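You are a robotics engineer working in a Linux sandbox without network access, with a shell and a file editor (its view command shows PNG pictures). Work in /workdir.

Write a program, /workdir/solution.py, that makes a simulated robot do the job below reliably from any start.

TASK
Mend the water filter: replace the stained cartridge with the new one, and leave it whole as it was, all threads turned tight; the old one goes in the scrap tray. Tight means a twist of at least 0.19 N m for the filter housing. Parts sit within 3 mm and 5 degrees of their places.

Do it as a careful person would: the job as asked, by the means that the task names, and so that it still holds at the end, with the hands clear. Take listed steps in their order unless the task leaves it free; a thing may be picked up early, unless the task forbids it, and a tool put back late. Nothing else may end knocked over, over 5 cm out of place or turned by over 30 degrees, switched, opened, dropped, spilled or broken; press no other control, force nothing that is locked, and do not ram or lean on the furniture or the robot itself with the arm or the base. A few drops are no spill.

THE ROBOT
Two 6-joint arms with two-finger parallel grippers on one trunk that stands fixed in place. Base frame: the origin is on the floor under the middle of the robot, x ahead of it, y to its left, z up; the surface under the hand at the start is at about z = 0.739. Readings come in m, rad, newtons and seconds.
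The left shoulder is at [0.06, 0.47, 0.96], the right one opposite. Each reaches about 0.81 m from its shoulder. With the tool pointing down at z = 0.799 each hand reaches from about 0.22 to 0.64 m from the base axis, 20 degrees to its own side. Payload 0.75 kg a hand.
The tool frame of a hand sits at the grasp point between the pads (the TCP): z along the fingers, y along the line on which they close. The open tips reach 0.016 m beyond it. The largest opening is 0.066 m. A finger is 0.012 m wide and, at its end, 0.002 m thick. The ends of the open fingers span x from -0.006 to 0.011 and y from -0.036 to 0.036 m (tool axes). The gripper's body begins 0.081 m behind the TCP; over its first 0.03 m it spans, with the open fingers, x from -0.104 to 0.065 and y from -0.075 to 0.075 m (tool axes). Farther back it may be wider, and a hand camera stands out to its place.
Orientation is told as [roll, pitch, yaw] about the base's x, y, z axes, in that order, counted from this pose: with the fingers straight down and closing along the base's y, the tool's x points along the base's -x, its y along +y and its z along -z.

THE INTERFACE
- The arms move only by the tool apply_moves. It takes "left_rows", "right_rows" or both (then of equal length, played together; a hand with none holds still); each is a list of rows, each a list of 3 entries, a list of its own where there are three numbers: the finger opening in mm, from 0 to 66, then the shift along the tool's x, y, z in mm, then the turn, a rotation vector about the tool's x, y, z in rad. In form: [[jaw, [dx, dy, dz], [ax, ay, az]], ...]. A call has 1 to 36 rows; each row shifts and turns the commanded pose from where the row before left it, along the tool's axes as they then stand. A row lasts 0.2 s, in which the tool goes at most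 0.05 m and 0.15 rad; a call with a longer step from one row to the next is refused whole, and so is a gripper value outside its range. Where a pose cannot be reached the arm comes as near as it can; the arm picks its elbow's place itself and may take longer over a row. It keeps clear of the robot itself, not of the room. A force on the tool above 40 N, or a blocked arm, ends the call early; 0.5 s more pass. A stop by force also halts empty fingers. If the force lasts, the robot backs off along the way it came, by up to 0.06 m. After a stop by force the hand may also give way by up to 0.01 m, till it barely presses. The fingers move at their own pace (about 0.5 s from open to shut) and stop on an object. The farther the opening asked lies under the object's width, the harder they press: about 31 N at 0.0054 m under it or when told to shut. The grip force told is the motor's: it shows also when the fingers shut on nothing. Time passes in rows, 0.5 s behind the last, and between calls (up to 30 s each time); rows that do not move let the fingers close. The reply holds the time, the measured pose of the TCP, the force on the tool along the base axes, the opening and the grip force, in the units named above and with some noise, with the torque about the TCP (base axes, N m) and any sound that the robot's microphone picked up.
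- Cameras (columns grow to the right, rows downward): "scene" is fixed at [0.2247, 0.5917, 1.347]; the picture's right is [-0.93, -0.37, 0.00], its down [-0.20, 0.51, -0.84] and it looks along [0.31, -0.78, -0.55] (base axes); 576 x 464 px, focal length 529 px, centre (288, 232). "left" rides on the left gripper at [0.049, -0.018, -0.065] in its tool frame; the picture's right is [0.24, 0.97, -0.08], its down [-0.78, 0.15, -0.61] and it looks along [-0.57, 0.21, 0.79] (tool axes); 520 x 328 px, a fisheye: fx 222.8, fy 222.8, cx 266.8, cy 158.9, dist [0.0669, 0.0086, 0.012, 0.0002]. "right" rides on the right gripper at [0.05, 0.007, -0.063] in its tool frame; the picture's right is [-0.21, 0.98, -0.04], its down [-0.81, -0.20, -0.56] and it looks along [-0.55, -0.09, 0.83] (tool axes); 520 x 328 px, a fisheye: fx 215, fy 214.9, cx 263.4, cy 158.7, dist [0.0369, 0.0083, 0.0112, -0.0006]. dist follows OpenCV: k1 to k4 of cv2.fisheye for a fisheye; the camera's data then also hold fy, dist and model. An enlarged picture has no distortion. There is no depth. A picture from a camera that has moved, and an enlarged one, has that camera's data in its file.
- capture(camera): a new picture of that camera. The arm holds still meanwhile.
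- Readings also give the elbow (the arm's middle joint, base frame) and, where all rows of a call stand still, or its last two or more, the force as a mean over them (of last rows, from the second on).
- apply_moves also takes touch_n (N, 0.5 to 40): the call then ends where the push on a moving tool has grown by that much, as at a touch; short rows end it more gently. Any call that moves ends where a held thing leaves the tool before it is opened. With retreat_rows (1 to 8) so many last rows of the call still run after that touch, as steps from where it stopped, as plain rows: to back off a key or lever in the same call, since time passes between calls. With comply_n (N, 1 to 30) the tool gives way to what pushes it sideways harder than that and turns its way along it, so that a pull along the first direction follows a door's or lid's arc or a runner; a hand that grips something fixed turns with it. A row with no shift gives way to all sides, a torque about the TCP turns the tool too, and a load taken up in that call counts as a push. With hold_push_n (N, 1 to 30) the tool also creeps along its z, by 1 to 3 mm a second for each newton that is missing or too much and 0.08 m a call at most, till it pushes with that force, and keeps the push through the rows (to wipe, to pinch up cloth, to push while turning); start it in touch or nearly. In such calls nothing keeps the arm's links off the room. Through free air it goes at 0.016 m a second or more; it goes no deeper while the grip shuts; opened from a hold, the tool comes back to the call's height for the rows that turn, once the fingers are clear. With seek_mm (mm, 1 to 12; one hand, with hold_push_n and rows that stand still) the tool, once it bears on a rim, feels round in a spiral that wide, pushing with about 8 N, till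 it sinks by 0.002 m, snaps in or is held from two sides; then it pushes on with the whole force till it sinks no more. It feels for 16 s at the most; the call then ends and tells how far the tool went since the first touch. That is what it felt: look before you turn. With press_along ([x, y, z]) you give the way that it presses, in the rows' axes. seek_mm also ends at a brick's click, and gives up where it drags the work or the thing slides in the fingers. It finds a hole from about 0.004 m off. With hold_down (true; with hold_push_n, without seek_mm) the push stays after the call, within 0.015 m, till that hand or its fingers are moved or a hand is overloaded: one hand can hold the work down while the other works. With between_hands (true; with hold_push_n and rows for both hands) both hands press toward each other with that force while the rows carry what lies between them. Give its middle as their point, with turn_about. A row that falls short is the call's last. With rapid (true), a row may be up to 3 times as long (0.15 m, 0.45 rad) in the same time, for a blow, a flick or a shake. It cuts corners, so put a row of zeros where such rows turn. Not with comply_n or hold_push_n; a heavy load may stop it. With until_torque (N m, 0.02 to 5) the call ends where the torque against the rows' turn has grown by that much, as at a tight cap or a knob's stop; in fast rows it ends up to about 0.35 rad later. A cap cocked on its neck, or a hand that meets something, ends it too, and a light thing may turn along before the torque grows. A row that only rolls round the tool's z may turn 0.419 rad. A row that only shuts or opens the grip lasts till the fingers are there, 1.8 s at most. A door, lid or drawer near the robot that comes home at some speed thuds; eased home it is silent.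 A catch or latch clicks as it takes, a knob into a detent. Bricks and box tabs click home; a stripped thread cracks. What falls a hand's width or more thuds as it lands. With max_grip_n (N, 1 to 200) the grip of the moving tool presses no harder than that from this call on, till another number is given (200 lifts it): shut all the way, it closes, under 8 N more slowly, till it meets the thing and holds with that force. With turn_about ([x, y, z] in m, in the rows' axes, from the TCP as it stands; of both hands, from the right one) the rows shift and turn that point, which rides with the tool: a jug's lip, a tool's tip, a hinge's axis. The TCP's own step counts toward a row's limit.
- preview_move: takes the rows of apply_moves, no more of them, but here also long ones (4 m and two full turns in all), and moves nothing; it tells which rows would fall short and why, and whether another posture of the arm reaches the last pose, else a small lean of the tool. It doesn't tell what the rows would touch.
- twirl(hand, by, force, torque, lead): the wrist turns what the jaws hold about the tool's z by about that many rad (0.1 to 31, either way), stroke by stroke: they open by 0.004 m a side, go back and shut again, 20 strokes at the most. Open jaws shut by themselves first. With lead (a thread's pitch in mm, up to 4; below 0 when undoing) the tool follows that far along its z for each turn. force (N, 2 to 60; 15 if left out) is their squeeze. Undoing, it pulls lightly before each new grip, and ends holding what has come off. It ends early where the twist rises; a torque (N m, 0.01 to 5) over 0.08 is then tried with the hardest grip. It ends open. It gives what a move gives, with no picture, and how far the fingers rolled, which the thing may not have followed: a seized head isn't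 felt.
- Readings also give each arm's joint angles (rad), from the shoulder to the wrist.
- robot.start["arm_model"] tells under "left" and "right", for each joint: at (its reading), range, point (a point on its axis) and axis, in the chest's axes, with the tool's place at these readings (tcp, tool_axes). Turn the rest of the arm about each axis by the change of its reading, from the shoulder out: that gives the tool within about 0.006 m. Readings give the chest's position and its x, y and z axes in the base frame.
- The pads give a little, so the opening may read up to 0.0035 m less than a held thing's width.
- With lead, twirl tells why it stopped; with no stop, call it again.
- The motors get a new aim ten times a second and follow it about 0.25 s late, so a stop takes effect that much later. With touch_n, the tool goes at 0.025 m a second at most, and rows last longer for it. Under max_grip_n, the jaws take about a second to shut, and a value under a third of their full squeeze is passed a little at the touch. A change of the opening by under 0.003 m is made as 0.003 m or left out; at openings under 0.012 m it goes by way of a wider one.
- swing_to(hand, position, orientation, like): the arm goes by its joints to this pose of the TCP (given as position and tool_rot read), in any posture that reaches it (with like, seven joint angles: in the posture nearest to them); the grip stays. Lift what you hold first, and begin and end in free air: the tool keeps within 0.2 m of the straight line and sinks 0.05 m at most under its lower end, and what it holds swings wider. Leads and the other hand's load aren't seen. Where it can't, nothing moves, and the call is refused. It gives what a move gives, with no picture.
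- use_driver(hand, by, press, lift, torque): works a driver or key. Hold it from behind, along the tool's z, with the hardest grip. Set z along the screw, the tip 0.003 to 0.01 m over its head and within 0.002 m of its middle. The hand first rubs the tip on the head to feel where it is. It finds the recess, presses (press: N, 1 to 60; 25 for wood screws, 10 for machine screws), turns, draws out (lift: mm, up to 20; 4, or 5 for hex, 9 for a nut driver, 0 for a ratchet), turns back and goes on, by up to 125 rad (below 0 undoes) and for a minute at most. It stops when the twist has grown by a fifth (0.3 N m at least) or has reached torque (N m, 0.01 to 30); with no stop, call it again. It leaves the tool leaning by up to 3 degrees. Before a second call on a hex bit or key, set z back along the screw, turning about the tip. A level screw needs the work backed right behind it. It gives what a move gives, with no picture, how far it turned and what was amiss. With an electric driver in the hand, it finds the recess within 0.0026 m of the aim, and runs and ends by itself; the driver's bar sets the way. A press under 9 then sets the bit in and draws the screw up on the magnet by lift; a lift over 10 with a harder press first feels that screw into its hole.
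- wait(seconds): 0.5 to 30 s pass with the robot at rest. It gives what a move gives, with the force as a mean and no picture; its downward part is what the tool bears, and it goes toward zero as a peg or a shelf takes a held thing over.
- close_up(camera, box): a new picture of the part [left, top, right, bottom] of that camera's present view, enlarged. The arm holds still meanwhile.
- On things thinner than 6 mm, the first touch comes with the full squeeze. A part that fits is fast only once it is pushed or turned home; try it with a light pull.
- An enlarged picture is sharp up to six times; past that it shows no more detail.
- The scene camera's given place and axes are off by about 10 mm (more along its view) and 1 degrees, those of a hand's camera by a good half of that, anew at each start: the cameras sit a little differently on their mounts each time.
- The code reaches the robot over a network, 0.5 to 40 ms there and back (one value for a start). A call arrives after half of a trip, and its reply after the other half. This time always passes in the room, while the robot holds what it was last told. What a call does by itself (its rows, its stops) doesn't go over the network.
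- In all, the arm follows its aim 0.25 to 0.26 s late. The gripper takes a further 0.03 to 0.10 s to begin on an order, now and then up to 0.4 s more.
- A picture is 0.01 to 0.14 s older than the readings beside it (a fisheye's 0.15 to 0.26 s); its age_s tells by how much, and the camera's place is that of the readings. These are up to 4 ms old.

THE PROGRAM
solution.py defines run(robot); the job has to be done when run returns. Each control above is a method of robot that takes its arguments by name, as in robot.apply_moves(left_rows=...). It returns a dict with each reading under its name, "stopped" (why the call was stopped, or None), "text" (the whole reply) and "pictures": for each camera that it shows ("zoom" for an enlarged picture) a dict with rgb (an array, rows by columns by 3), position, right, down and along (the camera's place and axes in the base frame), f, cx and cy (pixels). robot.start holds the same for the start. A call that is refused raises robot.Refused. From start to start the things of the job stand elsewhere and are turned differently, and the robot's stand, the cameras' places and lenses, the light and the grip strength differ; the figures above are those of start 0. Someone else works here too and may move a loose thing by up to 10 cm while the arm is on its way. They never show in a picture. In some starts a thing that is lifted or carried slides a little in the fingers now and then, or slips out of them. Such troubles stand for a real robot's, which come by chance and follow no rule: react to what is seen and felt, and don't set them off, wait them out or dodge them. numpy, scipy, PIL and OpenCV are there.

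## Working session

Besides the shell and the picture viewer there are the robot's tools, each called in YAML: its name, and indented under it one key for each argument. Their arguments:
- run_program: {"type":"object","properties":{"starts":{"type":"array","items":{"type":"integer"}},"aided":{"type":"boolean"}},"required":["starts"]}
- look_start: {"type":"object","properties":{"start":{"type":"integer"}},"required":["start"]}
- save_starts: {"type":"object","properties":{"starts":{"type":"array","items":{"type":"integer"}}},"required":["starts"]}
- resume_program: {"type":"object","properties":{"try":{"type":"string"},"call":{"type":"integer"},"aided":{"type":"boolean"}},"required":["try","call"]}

Start 0 reads:
t: 0.0
left_position: [0.2857, 0.0378, 1.0801]
left_tool_rot: [0.016, 0.009, -0.005]
left_force: [0.2, -0.7, 0.2]
left_torque: [0.0, 0.01, 0.01]
left_opening: 0.066
left_grip_force: 0.0
left_joint angles: [1.089, 0.545, 0.0, 0.709, 0.0, 1.908, 1.084]
left_elbow: [0.156, 0.2871, 1.186]
right_position: [0.3399, -0.2427, 1.094]
right_tool_rot: [-0.009, 0.012, 0.001]
right_force: [0.0, -1.2, 0.4]
right_torque: [0.0, -0.02, 0.03]
right_opening: 0.066
right_grip_force: 0.0
right_joint angles: [0.682, 0.021, 0.0, 1.433, 0.002, 1.703, 0.679]
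right_elbow: [0.111, -0.4289, 1.2592]
chest position: [-0.0, 0.0, 0.9599]
chest axes: [[1.0, -0.0003, 0.0], [0.0003, 1.0, 0.0], [0.0, 0.0, 1.0]]
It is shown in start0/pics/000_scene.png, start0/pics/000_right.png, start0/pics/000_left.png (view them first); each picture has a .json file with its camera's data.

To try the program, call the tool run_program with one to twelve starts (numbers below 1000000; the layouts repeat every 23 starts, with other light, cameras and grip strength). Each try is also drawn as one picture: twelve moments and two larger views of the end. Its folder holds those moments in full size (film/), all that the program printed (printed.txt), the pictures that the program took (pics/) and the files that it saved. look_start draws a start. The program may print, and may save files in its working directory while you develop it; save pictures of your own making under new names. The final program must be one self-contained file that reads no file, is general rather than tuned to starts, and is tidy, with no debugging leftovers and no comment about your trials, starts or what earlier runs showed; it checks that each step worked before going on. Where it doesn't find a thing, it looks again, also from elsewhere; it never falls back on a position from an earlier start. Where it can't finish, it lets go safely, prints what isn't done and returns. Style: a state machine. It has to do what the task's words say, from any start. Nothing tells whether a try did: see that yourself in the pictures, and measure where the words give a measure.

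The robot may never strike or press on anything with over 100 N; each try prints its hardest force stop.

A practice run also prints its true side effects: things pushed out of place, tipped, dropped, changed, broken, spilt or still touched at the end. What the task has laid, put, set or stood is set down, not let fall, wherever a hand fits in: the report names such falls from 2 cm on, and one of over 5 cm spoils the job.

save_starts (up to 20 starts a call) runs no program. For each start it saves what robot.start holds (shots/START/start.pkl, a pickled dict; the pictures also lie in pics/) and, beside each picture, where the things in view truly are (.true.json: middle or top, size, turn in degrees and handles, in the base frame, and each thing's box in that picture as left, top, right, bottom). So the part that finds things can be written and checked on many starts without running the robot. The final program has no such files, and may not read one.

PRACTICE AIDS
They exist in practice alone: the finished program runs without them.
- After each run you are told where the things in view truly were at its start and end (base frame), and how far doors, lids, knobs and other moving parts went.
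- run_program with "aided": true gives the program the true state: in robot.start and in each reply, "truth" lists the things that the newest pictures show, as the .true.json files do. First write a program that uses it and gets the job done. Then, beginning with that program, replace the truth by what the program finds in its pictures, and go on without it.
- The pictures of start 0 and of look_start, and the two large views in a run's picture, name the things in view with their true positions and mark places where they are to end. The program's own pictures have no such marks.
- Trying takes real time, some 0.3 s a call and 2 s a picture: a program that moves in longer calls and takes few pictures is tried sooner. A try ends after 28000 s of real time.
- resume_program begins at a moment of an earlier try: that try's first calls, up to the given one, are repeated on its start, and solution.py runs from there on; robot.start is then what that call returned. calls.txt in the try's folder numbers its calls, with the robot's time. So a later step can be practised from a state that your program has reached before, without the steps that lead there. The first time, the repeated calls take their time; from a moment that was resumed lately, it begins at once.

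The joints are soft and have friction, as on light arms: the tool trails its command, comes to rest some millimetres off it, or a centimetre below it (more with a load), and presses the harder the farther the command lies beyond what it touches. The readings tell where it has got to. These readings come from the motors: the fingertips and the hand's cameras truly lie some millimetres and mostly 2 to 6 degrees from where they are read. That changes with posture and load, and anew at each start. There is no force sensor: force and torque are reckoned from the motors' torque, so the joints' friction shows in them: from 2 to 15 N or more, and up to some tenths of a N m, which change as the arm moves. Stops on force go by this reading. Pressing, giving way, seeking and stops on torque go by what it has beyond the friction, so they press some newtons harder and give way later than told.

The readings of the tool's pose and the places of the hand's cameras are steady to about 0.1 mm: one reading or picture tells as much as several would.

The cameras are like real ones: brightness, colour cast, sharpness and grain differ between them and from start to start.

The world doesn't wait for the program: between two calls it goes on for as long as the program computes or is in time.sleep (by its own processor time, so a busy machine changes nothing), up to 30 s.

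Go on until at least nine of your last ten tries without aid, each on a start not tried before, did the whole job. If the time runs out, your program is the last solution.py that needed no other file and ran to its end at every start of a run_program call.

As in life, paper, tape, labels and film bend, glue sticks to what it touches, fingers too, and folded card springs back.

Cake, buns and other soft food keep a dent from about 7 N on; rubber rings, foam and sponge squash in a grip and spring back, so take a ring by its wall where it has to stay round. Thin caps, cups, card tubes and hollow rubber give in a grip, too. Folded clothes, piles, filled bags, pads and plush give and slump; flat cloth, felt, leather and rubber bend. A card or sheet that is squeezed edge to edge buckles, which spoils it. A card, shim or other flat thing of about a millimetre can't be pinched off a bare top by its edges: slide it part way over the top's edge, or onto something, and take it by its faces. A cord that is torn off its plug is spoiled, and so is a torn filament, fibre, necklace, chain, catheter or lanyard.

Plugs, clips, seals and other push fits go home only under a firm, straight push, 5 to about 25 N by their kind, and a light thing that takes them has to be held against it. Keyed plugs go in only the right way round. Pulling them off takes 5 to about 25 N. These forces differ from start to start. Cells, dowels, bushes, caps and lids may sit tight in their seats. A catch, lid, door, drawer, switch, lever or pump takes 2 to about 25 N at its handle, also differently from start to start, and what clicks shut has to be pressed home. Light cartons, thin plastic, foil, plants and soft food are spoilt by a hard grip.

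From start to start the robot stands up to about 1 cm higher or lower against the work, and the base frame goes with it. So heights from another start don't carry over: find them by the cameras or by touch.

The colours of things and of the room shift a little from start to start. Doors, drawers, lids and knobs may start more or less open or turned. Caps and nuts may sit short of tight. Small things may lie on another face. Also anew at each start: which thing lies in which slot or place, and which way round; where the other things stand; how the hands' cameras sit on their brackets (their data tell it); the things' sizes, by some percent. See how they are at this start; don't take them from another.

```bash
cd /workdir; ls -laR . | head -50; cat start0/pics/*.json; nproc; free -g; python3 -V
```

```text
.:
total 16
drwxr-xr-x  4 agent agent 4096 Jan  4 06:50 .
drwxr-xr-x 22 root  root  4096 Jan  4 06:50 ..
drwxr-xr-x  2 agent agent 4096 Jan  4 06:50 pics
drwxr-xr-x  3 agent agent 4096 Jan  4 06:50 start0

./pics:
total 8
drwxr-xr-x 2 agent agent 4096 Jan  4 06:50 .
drwxr-xr-x 4 agent agent 4096 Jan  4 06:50 ..

./start0:
total 12
drwxr-xr-x 3 agent agent 4096 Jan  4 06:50 .
drwxr-xr-x 4 agent agent 4096 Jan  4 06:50 ..
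drwxr-xr-x 2 agent agent 4096 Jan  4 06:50 pics

./start0/pics:
total 848
drwxr-xr-x 2 agent agent   4096 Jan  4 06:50 .
drwxr-xr-x 3 agent agent   4096 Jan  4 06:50 ..
-rw-r--r-- 1 agent agent    271 Jan  1  1970 000_left.json
-rw-r--r-- 1 agent agent 243273 Jan  1  1970 000_left.png
-rw-r--r-- 1 agent agent    274 Jan  1  1970 000_right.json
-rw-r--r-- 1 agent agent 189312 Jan  1  1970 000_right.png
-rw-r--r-- 1 agent agent    197 Jan  1  1970 000_scene.json
-rw-r--r-- 1 agent agent 408440 Jan  1  1970 000_scene.png
{"position": [0.2366, 0.0191, 1.1429], "right": [-0.2349, 0.9673, 0.0956], "down": [0.7883, 0.132, 0.6011], "along": [0.5688, 0.2166, -0.7935], "f": 222.8, "cx": 266.8, "cy": 158.9, "fy": 222.8, "dist": [0.0669, 0.0086, 0.012, 0.0002], "model": "fisheye", "age_s": 0.212}{"position": [0.2912, -0.2352, 1.1582], "right": [0.2088, 0.9776, 0.027], "down": [0.8122, -0.1888, 0.552], "along": [0.5447, -0.0933, -0.8334], "f": 215.0, "cx": 263.4, "cy": 158.7, "fy": 214.9, "dist": [0.0369, 0.0083, 0.0112, -0.0006], "model": "fisheye", "age_s": 0.195}{"position": [0.2247, 0.5917, 1.347], "right": [-0.9292, -0.3695, 0.0], "down": [-0.203, 0.5105, -0.8356], "along": [0.3088, -0.7764, -0.5494], "f": 528.7, "cx": 288.0, "cy": 232.0, "age_s": 0.082}2
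               total        used        free      shared  buff/cache   available
Mem:               3           0           3           0           0           3
Swap:              0           0           0
Python 3.13.15
```

View /workdir/start0/pics/000_scene.png

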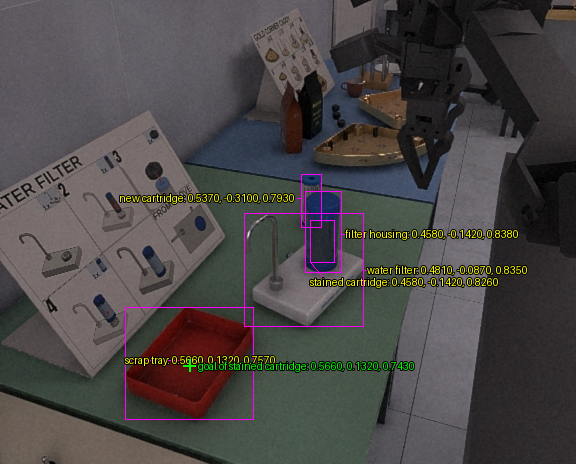

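View /workdir/start0/pics/000_right.png

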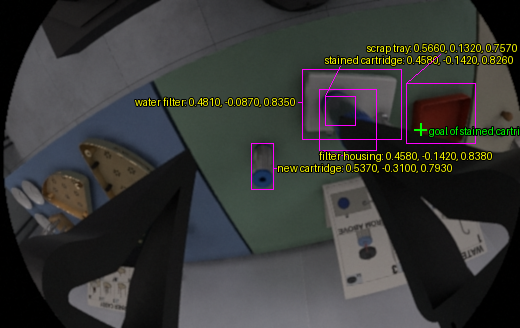

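View /workdir/start0/pics/000_left.png

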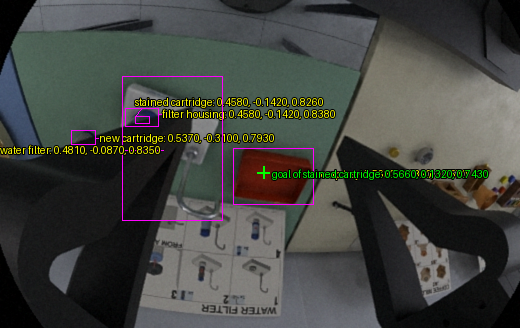

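save_starts:
  starts: [0,1,2,3,4,5,6,7,8,9,10,11]

```text
shots/0: start.pkl, pics/000_scene.true.json, pics/000_right.true.json, pics/000_left.true.json
shots/1: start.pkl, pics/000_scene.true.json, pics/000_right.true.json, pics/000_left.true.json
shots/2: start.pkl, pics/000_scene.true.json, pics/000_right.true.json, pics/000_left.true.json
shots/3: start.pkl, pics/000_scene.true.json, pics/000_right.true.json, pics/000_left.true.json
shots/4: start.pkl, pics/000_scene.true.json, pics/000_right.true.json, pics/000_left.true.json
shots/5: start.pkl, pics/000_scene.true.json, pics/000_right.true.json, pics/000_left.true.json
shots/6: start.pkl, pics/000_scene.true.json, pics/000_right.true.json, pics/000_left.true.json
shots/7: start.pkl, pics/000_scene.true.json, pics/000_right.true.json, pics/000_left.true.json
shots/8: start.pkl, pics/000_scene.true.json, pics/000_right.true.json, pics/000_left.true.json
shots/9: start.pkl, pics/000_scene.true.json, pics/000_right.true.json, pics/000_left.true.json
shots/10: start.pkl, pics/000_scene.true.json, pics/000_right.true.json, pics/000_left.true.json
shots/11: start.pkl, pics/000_scene.true.json, pics/000_right.true.json, pics/000_left.true.json
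```

```bash
cd /workdir; ls -R shots | head -40; ls pics | head
```

```text
shots:
0
1
10
11
2
3
4
5
6
7
8
9

shots/0:
pics
start.pkl

shots/0/pics:
000_left.json
000_left.png
000_left.true.json
000_right.json
000_right.png
000_right.true.json
000_scene.json
000_scene.png
000_scene.true.json

shots/1:
pics
start.pkl

shots/1/pics:
000_left.json
000_left.png
000_left.true.json
000_right.json
000_right.png
000_right.true.json
```

```bash
cd /workdir; cat shots/0/pics/000_scene.true.json; echo; python3 -c "
import pickle
d=pickle.load(open('shots/0/start.pkl','rb'))
for k,v in d.items():
    if k=='pictures':
        for c,p in v.items(): print(c,{a:(b.shape if a=='rgb' else b) for a,b in p.items()})
    else: print(k,repr(v))
"; python3 -c "
import cv2,scipy,numpy,PIL
print(cv2.__version__,scipy.__version__,numpy.__version__,PIL.__version__)"; pip list 2>/dev/null
```

```text
{"time_s": 0.0, "things": [{"name": "new cartridge", "centre": [0.537, -0.31, 0.793], "size": [0.04, 0.039, 0.107], "yaw": -6.0, "tilt": 0, "foot_top_z": [0.739, 0.846], "box": [301, 174, 321, 227]}, {"name": "filter housing", "centre": [0.458, -0.142, 0.838], "size": [0.059, 0.059, 0.13], "yaw": -104.0, "tilt": 0, "foot_top_z": [0.772, 0.903], "box": [305, 191, 341, 272]}, {"name": "stained cartridge", "centre": [0.458, -0.142, 0.826], "size": [0.04, 0.039, 0.107], "yaw": -104.0, "tilt": 0, "foot_top_z": [0.772, 0.879], "box": [310, 220, 334, 262]}, {"name": "scrap", "top": [0.566, 0.132, 0.743], "size": [0.155, 0.119], "yaw": -92.0}, {"name": "water filter", "centre": [0.481, -0.087, 0.835], "size": [0.229, 0.133, 0.191], "yaw": -104.0, "tilt": 0, "foot_top_z": [0.739, 0.93], "box": [244, 213, 363, 326]}, {"name": "scrap tray", "centre": [0.566, 0.132, 0.757], "size": [0.16, 0.125, 0.035], "yaw":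 -92.0, "tilt": 0, "foot_top_z": [0.739, 0.774], "box": [125, 307, 253, 419]}]}
stopped None
text 't: 0.0\nleft_position: [0.2857, 0.0378, 1.0801]\nleft_tool_rot: [0.016, 0.009, -0.005]\nleft_force: [0.2, -0.7, 0.2]\nleft_torque: [0.0, 0.01, 0.01]\nleft_opening: 0.066\nleft_grip_force: 0.0\nleft_joint angles: [1.089, 0.545, 0.0, 0.709, 0.0, 1.908, 1.084]\nleft_elbow: [0.156, 0.2871, 1.186]\nright_position: [0.3399, -0.2427, 1.094]\nright_tool_rot: [-0.009, 0.012, 0.001]\nright_force: [0.0, -1.2, 0.4]\nright_torque: [0.0, -0.02, 0.03]\nright_opening: 0.066\nright_grip_force: 0.0\nright_joint angles: [0.682, 0.021, 0.0, 1.433, 0.002, 1.703, 0.679]\nright_elbow: [0.111, -0.4289, 1.2592]\nchest position: [-0.0, 0.0, 0.9599]\nchest axes: [[1.0, -0.0003, 0.0], [0.0003, 1.0, 0.0], [0.0, 0.0, 1.0]]'
t 0.0
left_position [0.2857, 0.0378, 1.0801]
left_tool_rot [0.016, 0.009, -0.005]
left_force [0.2, -0.7, 0.2]
left_torque [0.0, 0.01, 0.01]
left_opening 0.066
left_grip_force 0.0
left_joint angles [1.089, 0.545, 0.0, 0.709, 0.0, 1.908, 1.084]
left_elbow [0.156, 0.2871, 1.186]
right_position [0.3399, -0.2427, 1.094]
right_tool_rot [-0.009, 0.012, 0.001]
right_force [0.0, -1.2, 0.4]
right_torque [0.0, -0.02, 0.03]
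right_opening 0.066
right_grip_force 0.0
right_joint angles [0.682, 0.021, 0.0, 1.433, 0.002, 1.703, 0.679]
right_elbow [0.111, -0.4289, 1.2592]
chest position [-0.0, 0.0, 0.9599]
chest axes [[1.0, -0.0003, 0.0], [0.0003, 1.0, 0.0], [0.0, 0.0, 1.0]]
scene {'position': array([0.2247, 0.5917, 1.347 ]), 'right': array([-0.9292, -0.3695,  0.    ]), 'down': array([-0.203 ,  0.5105, -0.8356]), 'along': array([ 0.3088, -0.7764, -0.5494]), 'f': 528.7, 'cx': 288.0, 'cy': 232.0, 'age_s': 0.082, 'rgb': (464, 576, 3)}
right {'position': array([ 0.2912, -0.2352,  1.1582]), 'right': array([0.2088, 0.9776, 0.027 ]), 'down': array([ 0.8122, -0.1888,  0.552 ]), 'along': array([ 0.5447, -0.0933, -0.8334]), 'f': 215.0, 'cx': 263.4, 'cy': 158.7, 'fy': 214.9, 'dist': array([ 0.0369,  0.0083,  0.0112, -0.0006]), 'model': 'fisheye', 'age_s': 0.195, 'rgb': (328, 520, 3)}
left {'position': array([0.2366, 0.0191, 1.1429]), 'right': array([-0.2349,  0.9673,  0.0956]), 'down': array([0.7883, 0.132 , 0.6011]), 'along': array([ 0.5688,  0.2166, -0.7935]), 'f': 222.8, 'cx': 266.8, 'cy': 158.9, 'fy': 222.8, 'dist': array([0.0669, 0.0086, 0.012 , 0.0002]), 'model': 'fisheye', 'age_s': 0.212, 'rgb': (328, 520, 3)}
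arm_model {'left': {'at': [1.08926, 0.54437, 0.00017, 0.70773, 0.00052, 1.90782, 1.08315], 'range': [[-3.05433, 3.05433], [-1.81514, 1.22173], [0.0, 0.0], [0.03491, 3.10669], [-3.05433, 3.05433], [-1.8326, 2.19911], [-3.05433, 3.05433]], 'point': [[0.06, 0.47, -0.0481], [0.06, 0.47, 0.0], [0.06, 0.47, 0.0], [0.1556, 0.2871, 0.2258], [0.2435, 0.1188, 0.2884], [0.2875, 0.0347, 0.3198], [0.2866, 0.0363, 0.215]], 'axis': [[0.0, 0.0, -1.0], [0.8863, 0.4632, 0.0], [0.0, 0.0, 0.0], [0.8863, 0.4632, 0.0], [-0.4399, 0.8416, -0.3133], [0.8863, 0.4631, -0.0004], [0.0089, -0.0161, 0.9998]], 'slides': [False, False, False, False, False, False, False], 'tcp': [0.2858, 0.0379, 0.1201], 'tool_axes': [[-1.0, 0.0054, 0.0082], [0.0055, 0.9999, 0.0161], [-0.0081, 0.0161, -0.9998]]}, 'right': {'at': [0.68155, 0.02094, 0.0, 1.43326, 0.00105, 1.70327, 0.67946], 'range': [[-3.05433, 3.05433], [-1.81514, 1.22173], [0.0, 0.0], [0.03491, 3.10669], [-3.05433, 3.05433], [-1.8326, 2.19911], [-3.05433, 3.05433]], 'point': [[0.06, -0.47, -0.048], [0.06, -0.47, 0.0], [0.06, -0.47, 0.0], [0.1111, -0.4285, 0.2987], [0.2654, -0.3034, 0.322], [0.3425, -0.2408, 0.3336], [0.3411, -0.2418, 0.2289]], 'axis': [[0.0, 0.0, 1.0], [-0.6301, 0.7765, 0.0], [0.0, 0.0, 0.0], [-0.6301, 0.7765, 0.0], [0.7713, 0.6258, 0.1164], [-0.6302, 0.7765, 0.001], [-0.013, -0.0092, -0.9999]], 'slides': [False, False, False, False, False, False, False], 'tcp': [0.34, -0.2426, 0.1339], 'tool_axes': [[-0.9999, -0.0014, 0.0122], [-0.0015, 1.0, -0.0092], [-0.0122, -0.0092, -0.9999]]}}
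4.12.0 1.16.1 2.3.5 12.3.0
```

```bash
cd /workdir; python3 -c "
from PIL import Image
W=Image.new('RGB',(576*3,464*2))
for i in range(6): W.paste(Image.open(f'shots/{i}/pics/000_scene.png'),(576*(i%3),464*(i//3)))
W.save('/tmp/a.png')
W=Image.new('RGB',(576*3,464*2))
for i in range(6): W.paste(Image.open(f'shots/{i+6}/pics/000_scene.png'),(576*(i%3),464*(i//3)))
W.save('/tmp/b.png')
"
```

```text
(no output)
```

View /tmp/a.png

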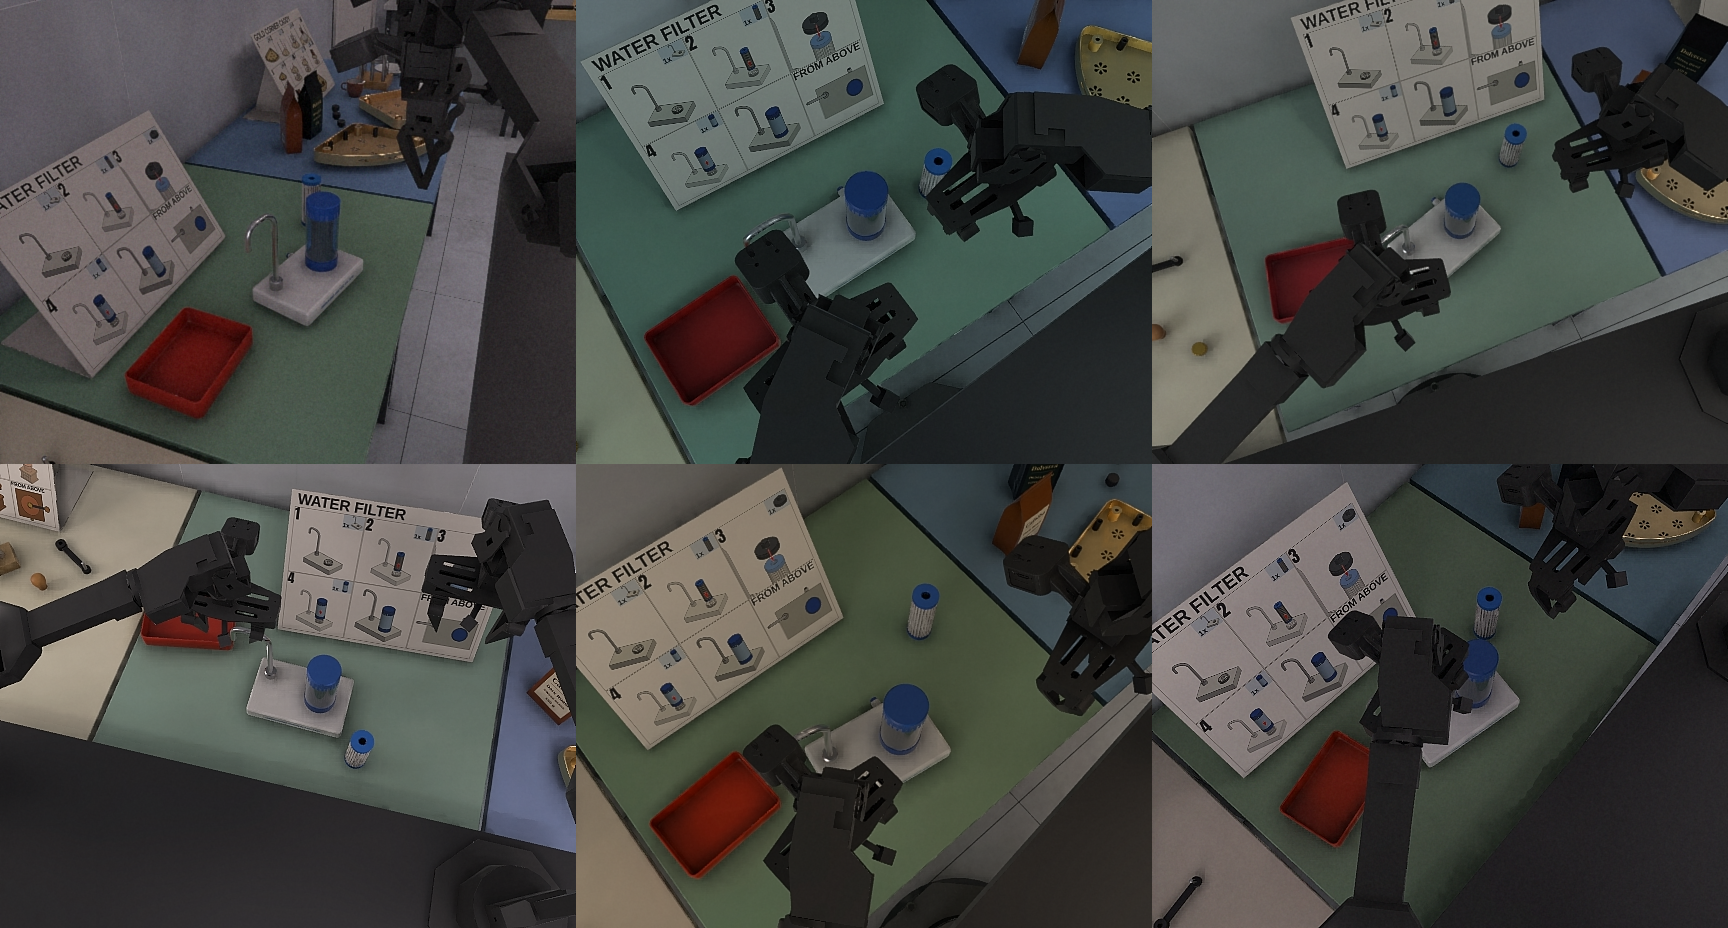

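View /tmp/b.png

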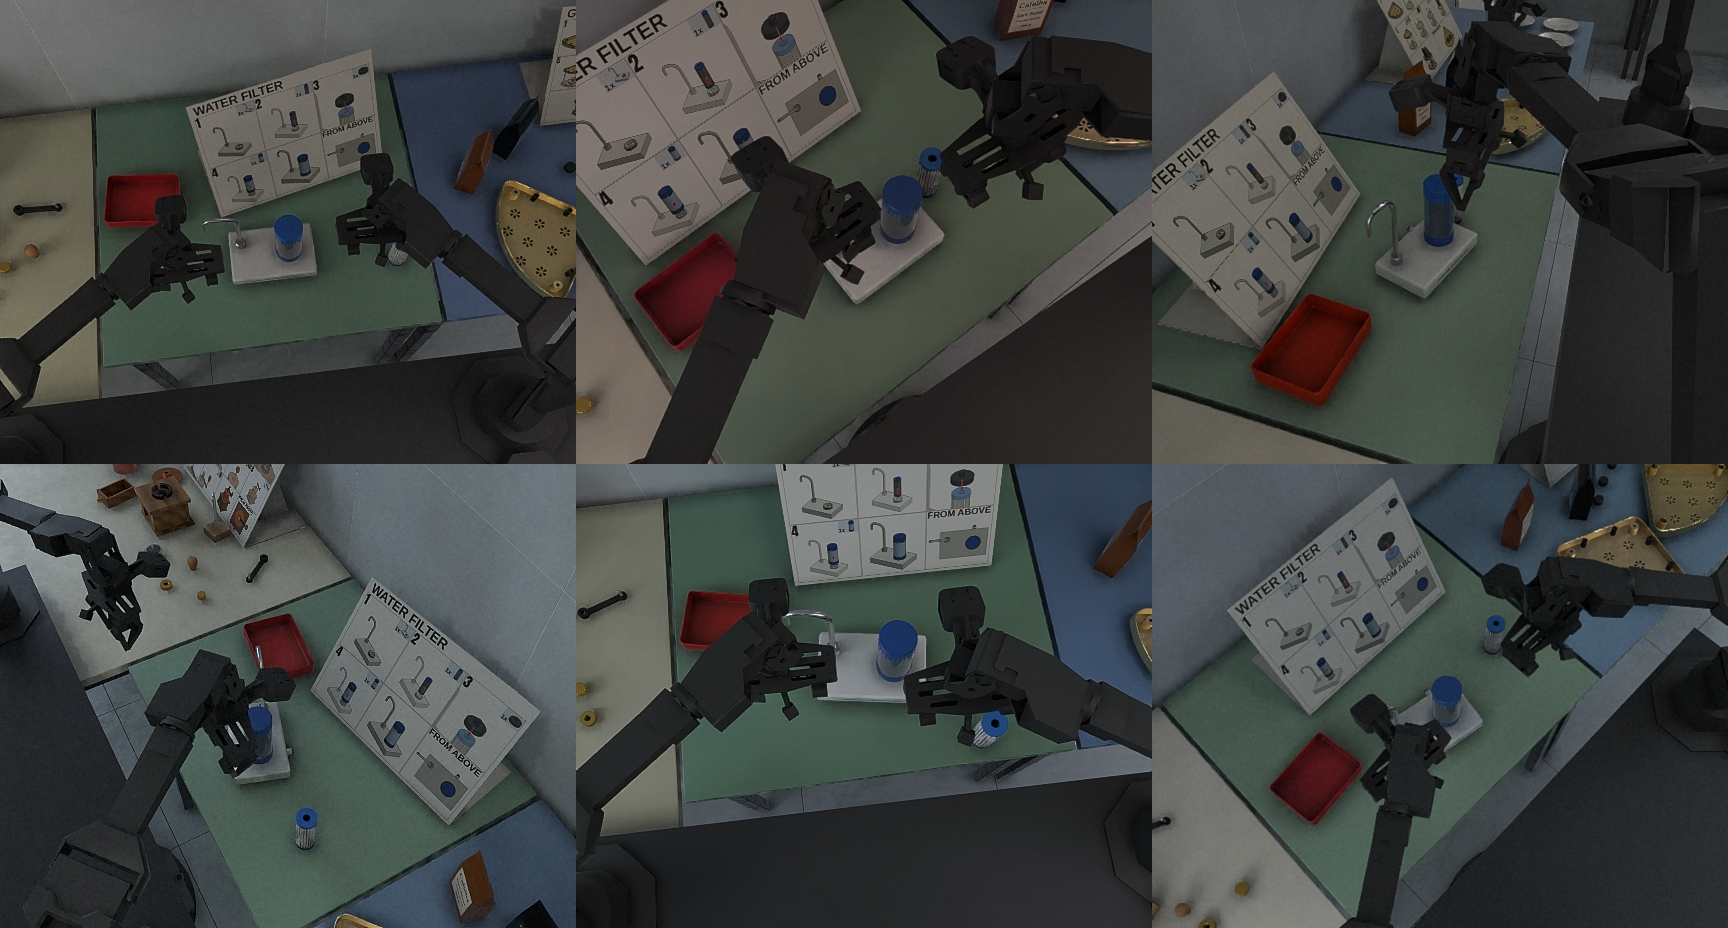

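```bash
cd /workdir; cat > tab.py <<'E'
import json,glob,pickle,sys,os
for s in sorted(map(int,os.listdir('shots'))):
    T={}
    for c in ('scene','left','right'):
        for t in json.load(open(f'shots/{s}/pics/000_{c}.true.json'))['things']: T[t['name']]=t
    d=pickle.load(open(f'shots/{s}/start.pkl','rb'))
    print('==',s,'cam',d['pictures']['scene']['position'],d['pictures']['scene']['f'],'L',d['left_position'],'R',d['right_position'],'chest',d['chest position'], 'sh',d['arm_model']['right']['point'][1])
    for n in sorted(T):
        t=T[n]; print('   ',n,t.get('centre',t.get('top')),t['size'],t['yaw'],t.get('tilt'),t.get('foot_top_z'))
E
python3 tab.py
```

```text
== 0 cam [0.2247 0.5917 1.347 ] 528.7 L [0.2857, 0.0378, 1.0801] R [0.3399, -0.2427, 1.094] chest [-0.0, 0.0, 0.9599] sh [0.06, -0.47, 0.0]
    filter housing [0.458, -0.142, 0.838] [0.059, 0.059, 0.13] -104.0 0 [0.772, 0.903]
    new cartridge [0.537, -0.31, 0.793] [0.04, 0.039, 0.107] -6.0 0 [0.739, 0.846]
    scrap [0.566, 0.132, 0.743] [0.155, 0.119] -92.0 None None
    scrap tray [0.566, 0.132, 0.757] [0.16, 0.125, 0.035] -92.0 0 [0.739, 0.774]
    stained cartridge [0.458, -0.142, 0.826] [0.04, 0.039, 0.107] -104.0 0 [0.772, 0.879]
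    water filter [0.481, -0.087, 0.835] [0.229, 0.133, 0.191] -104.0 0 [0.739, 0.93]
== 1 cam [0.2065 0.1193 1.7009] 637.4 L [0.271, 0.102, 1.0877] R [0.3243, -0.1366, 1.0608] chest [0.0002, 0.0001, 0.96] sh [0.06, -0.47, 0.0]
    filter housing [0.463, -0.073, 0.842] [0.061, 0.061, 0.134] -92.0 0 [0.776, 0.909]
    new cartridge [0.459, -0.201, 0.796] [0.041, 0.04, 0.11] -101.0 0 [0.741, 0.851]
    scrap [0.447, 0.217, 0.746] [0.156, 0.12] -90.0 None None
    scrap tray [0.447, 0.217, 0.76] [0.162, 0.127, 0.038] -90.0 0 [0.741, 0.779]
    stained cartridge [0.463, -0.073, 0.83] [0.041, 0.04, 0.11] -92.0 0 [0.775, 0.885]
    water filter [0.474, -0.012, 0.839] [0.236, 0.137, 0.196] -92.0 0 [0.741, 0.937]
== 2 cam [0.1521 0.023  1.7446] 559.4 L [0.284, 0.0513, 1.0602] R [0.3634, -0.2694, 1.0769] chest [-0.0001, 0.0, 0.9601] sh [0.06, -0.47, 0.0]
    filter housing [0.45, -0.116, 0.835] [0.059, 0.059, 0.13] -67.0 0 [0.77, 0.9]
    new cartridge [0.56, -0.259, 0.79] [0.04, 0.039, 0.107] -85.0 0 [0.737, 0.843]Traceback (most recent call last):
  File "/workdir/tab.py", line 9, in <module>
    t=T[n]; print('   ',n,t.get('centre',t.get('top')),t['size'],t['yaw'],t.get('tilt'),t.get('foot_top_z'))
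                                                       ~^^^^^^^^
KeyError: 'size'
```

```bash
cd /workdir; sed -i "s/t\['size'\],t\['yaw'\]/t.get('size'),t.get('yaw')/" tab.py; python3 tab.py | grep -v "  scrap \[" ; cat shots/2/pics/000_scene.true.json
```

```text
== 0 cam [0.2247 0.5917 1.347 ] 528.7 L [0.2857, 0.0378, 1.0801] R [0.3399, -0.2427, 1.094] chest [-0.0, 0.0, 0.9599] sh [0.06, -0.47, 0.0]
    filter housing [0.458, -0.142, 0.838] [0.059, 0.059, 0.13] -104.0 0 [0.772, 0.903]
    new cartridge [0.537, -0.31, 0.793] [0.04, 0.039, 0.107] -6.0 0 [0.739, 0.846]
    scrap tray [0.566, 0.132, 0.757] [0.16, 0.125, 0.035] -92.0 0 [0.739, 0.774]
    stained cartridge [0.458, -0.142, 0.826] [0.04, 0.039, 0.107] -104.0 0 [0.772, 0.879]
    water filter [0.481, -0.087, 0.835] [0.229, 0.133, 0.191] -104.0 0 [0.739, 0.93]
== 1 cam [0.2065 0.1193 1.7009] 637.4 L [0.271, 0.102, 1.0877] R [0.3243, -0.1366, 1.0608] chest [0.0002, 0.0001, 0.96] sh [0.06, -0.47, 0.0]
    filter housing [0.463, -0.073, 0.842] [0.061, 0.061, 0.134] -92.0 0 [0.776, 0.909]
    new cartridge [0.459, -0.201, 0.796] [0.041, 0.04, 0.11] -101.0 0 [0.741, 0.851]
    scrap tray [0.447, 0.217, 0.76] [0.162, 0.127, 0.038] -90.0 0 [0.741, 0.779]
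    stained cartridge [0.463, -0.073, 0.83] [0.041, 0.04, 0.11] -92.0 0 [0.775, 0.885]
    water filter [0.474, -0.012, 0.839] [0.236, 0.137, 0.196] -92.0 0 [0.741, 0.937]
== 2 cam [0.1521 0.023  1.7446] 559.4 L [0.284, 0.0513, 1.0602] R [0.3634, -0.2694, 1.0769] chest [-0.0001, 0.0, 0.9601] sh [0.06, -0.47, 0.0]
    filter housing [0.45, -0.116, 0.835] [0.059, 0.059, 0.13] -67.0 0 [0.77, 0.9]
    new cartridge [0.56, -0.259, 0.79] [0.04, 0.039, 0.107] -85.0 0 [0.737, 0.843]
    sample bag [0.561, -0.531, 0.816] None None None None
    scrap tray [0.432, 0.159, 0.755] [0.176, 0.124, 0.037] -95.0 0 [0.737, 0.774]
    stained cartridge [0.45, -0.116, 0.823] [0.04, 0.039, 0.107] -67.0 0 [0.77, 0.876]
    water filter [0.434, -0.058, 0.832] [0.229, 0.133, 0.191] -67.0 0 [0.737, 0.927]
== 3 cam [-0.0294 -0.152   1.7347] 558.6 L [0.351, 0.0268, 1.0057] R [0.3862, -0.3054, 1.0872] chest [0.0001, -0.0001, 0.96] sh [0.06, -0.47, 0.0]
    filter housing [0.371, -0.132, 0.831] [0.059, 0.059, 0.13] -92.0 0 [0.766, 0.896]
    leaflet [0.613, -0.211, 0.858] [0.398, 0.183, 0.252] -88.0 0 [0.733, 0.984]
    new cartridge [0.281, -0.22, 0.786] [0.04, 0.039, 0.107] -78.0 0 [0.733, 0.84]
    sample bag [0.481, -0.574, 0.821] None None None None
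    scrap tray [0.489, 0.16, 0.751] [0.181, 0.12, 0.036] -81.0 0 [0.733, 0.769]
    stained cartridge [0.371, -0.132, 0.819] [0.04, 0.039, 0.107] -92.0 0 [0.766, 0.873]
    water filter [0.381, -0.073, 0.828] [0.23, 0.133, 0.191] -92.0 0 [0.733, 0.924]
== 4 cam [0.2627 0.1225 1.7206] 610.8 L [0.3461, 0.0667, 1.027] R [0.2819, -0.2139, 1.1358] chest [0.0001, -0.0, 0.9601] sh [0.06, -0.47, 0.0]
    filter housing [0.43, -0.136, 0.847] [0.066, 0.066, 0.144] -104.0 0 [0.774, 0.919]
    new cartridge [0.551, -0.317, 0.797] [0.044, 0.043, 0.119] -87.0 0 [0.738, 0.856]
    scrap tray [0.546, 0.155, 0.756] [0.174, 0.115, 0.036] -92.0 0 [0.738, 0.774]
    stained cartridge [0.43, -0.136, 0.833] [0.044, 0.043, 0.119] -104.0 0 [0.774, 0.893]
    water filter [0.455, -0.074, 0.843] [0.254, 0.148, 0.212] -104.0 0 [0.738, 0.949]
== 5 cam [0.1727 0.2209 1.6862] 555.6 L [0.3473, 0.0568, 1.018] R [0.3148, -0.16, 1.0961] chest [0.0002, 0.0, 0.96] sh [0.06, -0.47, 0.0]
    filter housing [0.382, -0.094, 0.839] [0.065, 0.065, 0.142] -102.0 0 [0.768, 0.91]
    leaflet [0.666, 0.066, 0.866] [0.427, 0.196, 0.27] -93.0 0 [0.731, 1.001]
    new cartridge [0.459, -0.221, 0.79] [0.043, 0.042, 0.117] 56.0 0 [0.731, 0.848]
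    scrap tray [0.443, 0.188, 0.748] [0.165, 0.118, 0.034] -79.0 0 [0.731, 0.766]
    stained cartridge [0.382, -0.094, 0.826] [0.043, 0.042, 0.117] -102.0 0 [0.767, 0.884]
    water filter [0.405, -0.033, 0.835] [0.25, 0.145, 0.208] -102.0 0 [0.731, 0.939]
== 6 cam [-0.0047 -0.048   2.0906] 637.4 L [0.3375, 0.1023, 1.0104] R [0.3417, -0.2397, 1.0668] chest [0.0001, 0.0, 0.96] sh [0.06, -0.47, 0.0]
    filter housing [0.458, -0.097, 0.834] [0.059, 0.059, 0.13] -90.0 0 [0.769, 0.899]
    leaflet [0.7, -0.127, 0.863] [0.402, 0.184, 0.254] -76.0 0 [0.736, 0.989]
    new cartridge [0.42, -0.335, 0.789] [0.04, 0.039, 0.107] -47.0 0 [0.736, 0.843]
    scrap tray [0.62, 0.22, 0.753] [0.162, 0.118, 0.035] -95.0 0 [0.736, 0.771]
    stained cartridge [0.458, -0.097, 0.822] [0.04, 0.039, 0.107] -90.0 0 [0.769, 0.876]
    water filter [0.466, -0.038, 0.831] [0.23, 0.133, 0.191] -90.0 0 [0.736, 0.927]
== 7 cam [0.1427 0.1281 1.6707] 607.7 L [0.3479, 0.0531, 1.011] R [0.3129, -0.1635, 1.0569] chest [0.0002, 0.0001, 0.9601] sh [0.06, -0.47, 0.0]
    filter housing [0.414, -0.119, 0.836] [0.058, 0.058, 0.127] -86.0 0 [0.772, 0.899]
    leaflet [0.717, 0.037, 0.882] [0.451, 0.207, 0.285] -83.0 0 [0.74, 1.024]
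    new cartridge [0.457, -0.209, 0.792] [0.039, 0.038, 0.104] 117.0 0 [0.74, 0.844]
    scrap tray [0.497, 0.196, 0.758] [0.159, 0.114, 0.037] -82.0 0 [0.74, 0.777]
    stained cartridge [0.414, -0.119, 0.824] [0.039, 0.038, 0.104] -86.0 0 [0.772, 0.877]
    water filter [0.417, -0.06, 0.833] [0.224, 0.13, 0.186] -86.0 0 [0.74, 0.926]
== 8 cam [0.2227 0.6295 1.4123] 515.9 L [0.3423, 0.083, 0.9997] R [0.3579, -0.2152, 1.0667] chest [-0.0001, 0.0001, 0.96] sh [0.06, -0.47, 0.0]
    filter housing [0.426, -0.069, 0.825] [0.057, 0.057, 0.126] -107.0 0 [0.762, 0.888]
    leaflet [0.727, 0.033, 0.863] [0.42, 0.193, 0.265] -88.0 0 [0.73, 0.995]
    new cartridge [0.425, -0.164, 0.782] [0.038, 0.038, 0.103] -61.0 0 [0.73, 0.833]
    scrap tray [0.539, 0.22, 0.748] [0.161, 0.121, 0.037] -95.0 0 [0.73, 0.767]
    stained cartridge [0.426, -0.069, 0.814] [0.038, 0.038, 0.103] -107.0 0 [0.762, 0.865]
    water filter [0.451, -0.017, 0.822] [0.222, 0.129, 0.184] -107.0 0 [0.73, 0.914]
== 9 cam [ 0.1653 -0.7419  1.9309] 637.4 L [0.279, 0.0742, 1.0578] R [0.318, -0.2704, 1.09] chest [0.0002, 0.0001, 0.96] sh [0.06, -0.47, 0.0]
    filter housing [0.447, -0.127, 0.839] [0.06, 0.06, 0.131] -110.0 0 [0.774, 0.905]
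    new cartridge [0.44, -0.335, 0.794] [0.04, 0.039, 0.108] 145.0 0 [0.74, 0.848]
    stained cartridge [0.447, -0.127, 0.827] [0.04, 0.039, 0.108] -110.0 0 [0.773, 0.881]
    water filter [0.475, -0.074, 0.836] [0.231, 0.134, 0.192] -110.0 0 [0.74, 0.932]
== 10 cam [0.1004 0.0275 1.8155] 583.2 L [0.3319, 0.118, 1.0386] R [0.2649, -0.1143, 1.0968] chest [0.0001, 0.0, 0.9601] sh [0.06, -0.47, 0.0]
    filter housing [0.431, -0.064, 0.858] [0.065, 0.065, 0.144] -99.0 0 [0.786, 0.929]
    new cartridge [0.284, -0.213, 0.808] [0.044, 0.043, 0.118] 32.0 0 [0.749, 0.867]
    scrap tray [0.56, 0.241, 0.766] [0.169, 0.112, 0.033] -102.0 0 [0.749, 0.782]
    stained cartridge [0.431, -0.064, 0.845] [0.044, 0.043, 0.118] -99.0 0 [0.786, 0.904]
    water filter [0.45, -0.001, 0.854] [0.253, 0.147, 0.211] -99.0 0 [0.749, 0.96]
== 11 cam [0.0943 0.2417 2.0279] 637.4 L [0.3397, 0.0949, 1.0133] R [0.3064, -0.1762, 1.1196] chest [-0.0001, -0.0, 0.9601] sh [0.06, -0.47, 0.0]
    filter housing [0.434, -0.108, 0.836] [0.06, 0.06, 0.133] -100.0 0 [0.77, 0.903]
    new cartridge [0.482, -0.308, 0.79] [0.041, 0.04, 0.109] 85.0 0 [0.736, 0.845]
    scrap tray [0.529, 0.176, 0.753] [0.158, 0.12, 0.033] -83.0 0 [0.736, 0.769]
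    stained cartridge [0.434, -0.108, 0.824] [0.041, 0.04, 0.109] -100.0 0 [0.77, 0.879]
    top nut [0.468, 0.424, 0.746] [0.027, 0.027, 0.02] -122.0 0 [0.736, 0.756]
    water filter [0.452, -0.049, 0.833] [0.234, 0.136, 0.195] -100.0 0 [0.736, 0.931]
{"time_s": 0.0, "things": [{"name": "new cartridge", "centre": [0.56, -0.259, 0.79], "size": [0.04, 0.039, 0.107], "yaw": -85.0, "tilt": 0, "foot_top_z": [0.737, 0.843], "box": [347, 123, 375, 168]}, {"name": "filter housing", "centre": [0.45, -0.116, 0.835], "size": [0.059, 0.059, 0.13], "yaw": -67.0, "tilt": 0, "foot_top_z": [0.77, 0.9], "box": [292, 183, 328, 239]}, {"name": "stained cartridge", "centre": [0.45, -0.116, 0.823], "size": [0.04, 0.039, 0.107], "yaw": -67.0, "tilt": 0, "foot_top_z": [0.77, 0.876], "box": [297, 218, 319, 233]}, {"name": "scrap", "top": [0.432, 0.159, 0.741], "size": [0.17, 0.118], "yaw": -95.0}, {"name": "water filter", "centre": [0.434, -0.058, 0.832], "size": [0.229, 0.133, 0.191], "yaw": -67.0, "tilt": 0, "foot_top_z": [0.737, 0.927], "box": [229, 197, 349, 283]}, {"name": "scrap tray", "centre": [0.432, 0.159, 0.755], "size": [0.176, 0.124, 0.037], "yaw": -95.0, "tilt": 0, "foot_top_z": [0.737, 0.774], "box": [113, 238, 202, 324]}, {"name": "sample bag", "centre": [0.561, -0.531, 0.816], "corners": [[0.518, -0.546, 0.753], [0.555, -0.576, 0.753], [0.604, -0.516, 0.753], [0.567, -0.486, 0.753]], "top_z": 0.895, "box": [479, 69, 499, 84]}]}
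```

```bash
cd /workdir; cat > solution.py <<'E'
def run(robot):
    for box in ([0,130,110,220],[70,70,180,170],[150,20,260,140],[50,190,150,280],[120,150,210,240],[280,205,380,305],[310,110,390,185],[190,200,400,350]):
        r=robot.close_up(camera="scene",box=box)
        print({k:(v if k!='rgb' else v.shape) for k,v in r['pictures']['zoom'].items()})
    print(r.keys()); print(r['text'])
    print([x for x in dir(robot) if not x.startswith('_')])
E
```

```text
(no output)
```

run_program:
  starts: [4]
  aided: true

```text
start 4: the program ran to its end; ended at 0 s after 8 calls; force stops 0; side effects: none; picture: runs/002_start4/film.png
truly, at the start (base frame, m): new cartridge middle [0.551, -0.317, 0.797], turned -87.0 degrees; filter housing middle [0.43, -0.136, 0.847], turned -104.0 degrees; stained cartridge middle [0.43, -0.136, 0.833], turned -104.0 degrees; scrap top [0.546, 0.155, 0.742], turned -92.0 degrees; water filter middle [0.455, -0.074, 0.843], turned -104.0 degrees; scrap tray middle [0.546, 0.155, 0.756], turned -92.0 degrees
truly, at the end (base frame, m): new cartridge middle [0.551, -0.317, 0.797], turned -87.0 degrees; filter housing middle [0.43, -0.136, 0.847], turned -104.0 degrees; stained cartridge middle [0.43, -0.136, 0.833], turned -104.0 degrees; scrap top [0.546, 0.155, 0.742], turned -92.0 degrees; water filter middle [0.455, -0.074, 0.843], turned -104.0 degrees; scrap tray middle [0.546, 0.155, 0.756], turned -92.0 degrees
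{'position': array([0.2627, 0.1225, 1.7206]), 'right': array([-0.7116, -0.7026,  0.    ]), 'down': array([-0.6536,  0.662 , -0.3668]), 'along': array([ 0.2577, -0.261 , -0.9303]), 'f': 3149.0, 'cx': 1484.8, 'cy': 525.9, 'age_s': 0.089, 'rgb': (464, 576, 3)}
{'position': array([0.2627, 0.1225, 1.7206]), 'right': array([-0.7116, -0.7026,  0.    ]), 'down': array([-0.6536,  0.662 , -0.3668]), 'along': array([ 0.2577, -0.261 , -0.9303]), 'f': 2834.1, 'cx': 1044.3, 'cy': 751.7, 'age_s': 0.089, 'rgb': (464, 576, 3)}
{'position': array([0.2627, 0.1225, 1.7206]), 'right': array([-0.7116, -0.7026,  0.    ]), 'down': array([-0.6536,  0.662 , -0.3668]), 'along': array([ 0.2577, -0.261 , -0.9303]), 'f': 2361.8, 'cx': 608.9, 'cy': 819.7, 'age_s': 0.099, 'rgb': (464, 576, 3)}
{'position': array([0.2627, 0.1225, 1.7206]), 'right': array([-0.7116, -0.7026,  0.    ]), 'down': array([-0.6536,  0.662 , -0.3668]), 'along': array([ 0.2577, -0.261 , -0.9303]), 'f': 3149.0, 'cx': 1257.2, 'cy': 216.5, 'age_s': 0.062, 'rgb': (464, 576, 3)}
{'position': array([0.2627, 0.1225, 1.7206]), 'right': array([-0.7116, -0.7026,  0.    ]), 'down': array([-0.6536,  0.662 , -0.3668]), 'along': array([ 0.2577, -0.261 , -0.9303]), 'f': 3149.0, 'cx': 922.1, 'cy': 422.8, 'age_s': 0.072, 'rgb': (464, 576, 3)}
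{'position': array([0.2627, 0.1225, 1.7206]), 'right': array([-0.7116, -0.7026,  0.    ]), 'down': array([-0.6536,  0.662 , -0.3668]), 'along': array([ 0.2577, -0.261 , -0.9303]), 'f': 2834.1, 'cx': 93.1, 'cy': 125.3, 'age_s': 0.092, 'rgb': (464, 576, 3)}
{'position': array([0.2627, 0.1225, 1.7206]), 'right': array([-0.7116, -0.7026,  0.    ]), 'down': array([-0.6536,  0.662 , -0.3668]), 'along': array([ 0.2577, -0.261 , -0.9303]), 'f': 3778.8, 'cx': -95.6, 'cy': 754.8, 'age_s': 0.092, 'rgb': (464, 576, 3)}
{'position': array([0.2627, 0.1225, 1.7206]), 'right': array([-0.7116, -0.7026,  0.    ]), 'down': array([-0.6536,  0.662 , -0.3668]), 'along': array([ 0.2577, -0.261 , -0.9303]), 'f': 1675.3, 'cx': 268.8, 'cy': 114.1, 'age_s': 0.112, 'rgb': (464, 576, 3)}
dict_keys(['stopped', 'text', '2.74 times; it has an f, cx and cy of its own', 'truth', 'pictures'])
2.74 times; it has an f, cx and cy of its own
['Refused', 'start']
```

```bash
cd /workdir; ls runs/002_start4 runs/002_start4/pics; cat > mont.py <<'E'
import sys
from PIL import Image, ImageDraw
def mont(files,out,cols=3,scale=1.0,label=True):
    ims=[Image.open(f).convert('RGB') if isinstance(f,str) else Image.fromarray(f) for f in files]
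    ims=[i.resize((int(i.width*scale),int(i.height*scale)),Image.LANCZOS) for i in ims]
    w=max(i.width for i in ims);h=max(i.height for i in ims)
    rows=(len(ims)+cols-1)//cols
    W=Image.new('RGB',(w*cols,h*rows))
    for k,i in enumerate(ims):
        W.paste(i,(w*(k%cols),h*(k//cols)))
        if label and isinstance(files[k],str): ImageDraw.Draw(W).text((w*(k%cols)+3,h*(k//cols)+3),'/'.join(files[k].split('/')[-3::2]),fill=(255,255,0))
    W.save(out)
if __name__=='__main__':
    mont(sys.argv[4:],sys.argv[1],int(sys.argv[2]),float(sys.argv[3]))
E
python3 mont.py /tmp/a.png 3 0.9 runs/002_start4/pics/*zoom*.png
```

```text
runs/002_start4:
calls.txt
film
film.png
pics
printed.txt
solution.py

runs/002_start4/pics:
000_left.json
000_left.png
000_right.json
000_right.png
000_scene.json
000_scene.png
001_zoom.json
001_zoom.png
002_zoom.json
002_zoom.png
003_zoom.json
003_zoom.png
004_zoom.json
004_zoom.png
005_zoom.json
005_zoom.png
006_zoom.json
006_zoom.png
007_zoom.json
007_zoom.png
008_zoom.json
008_zoom.png
```

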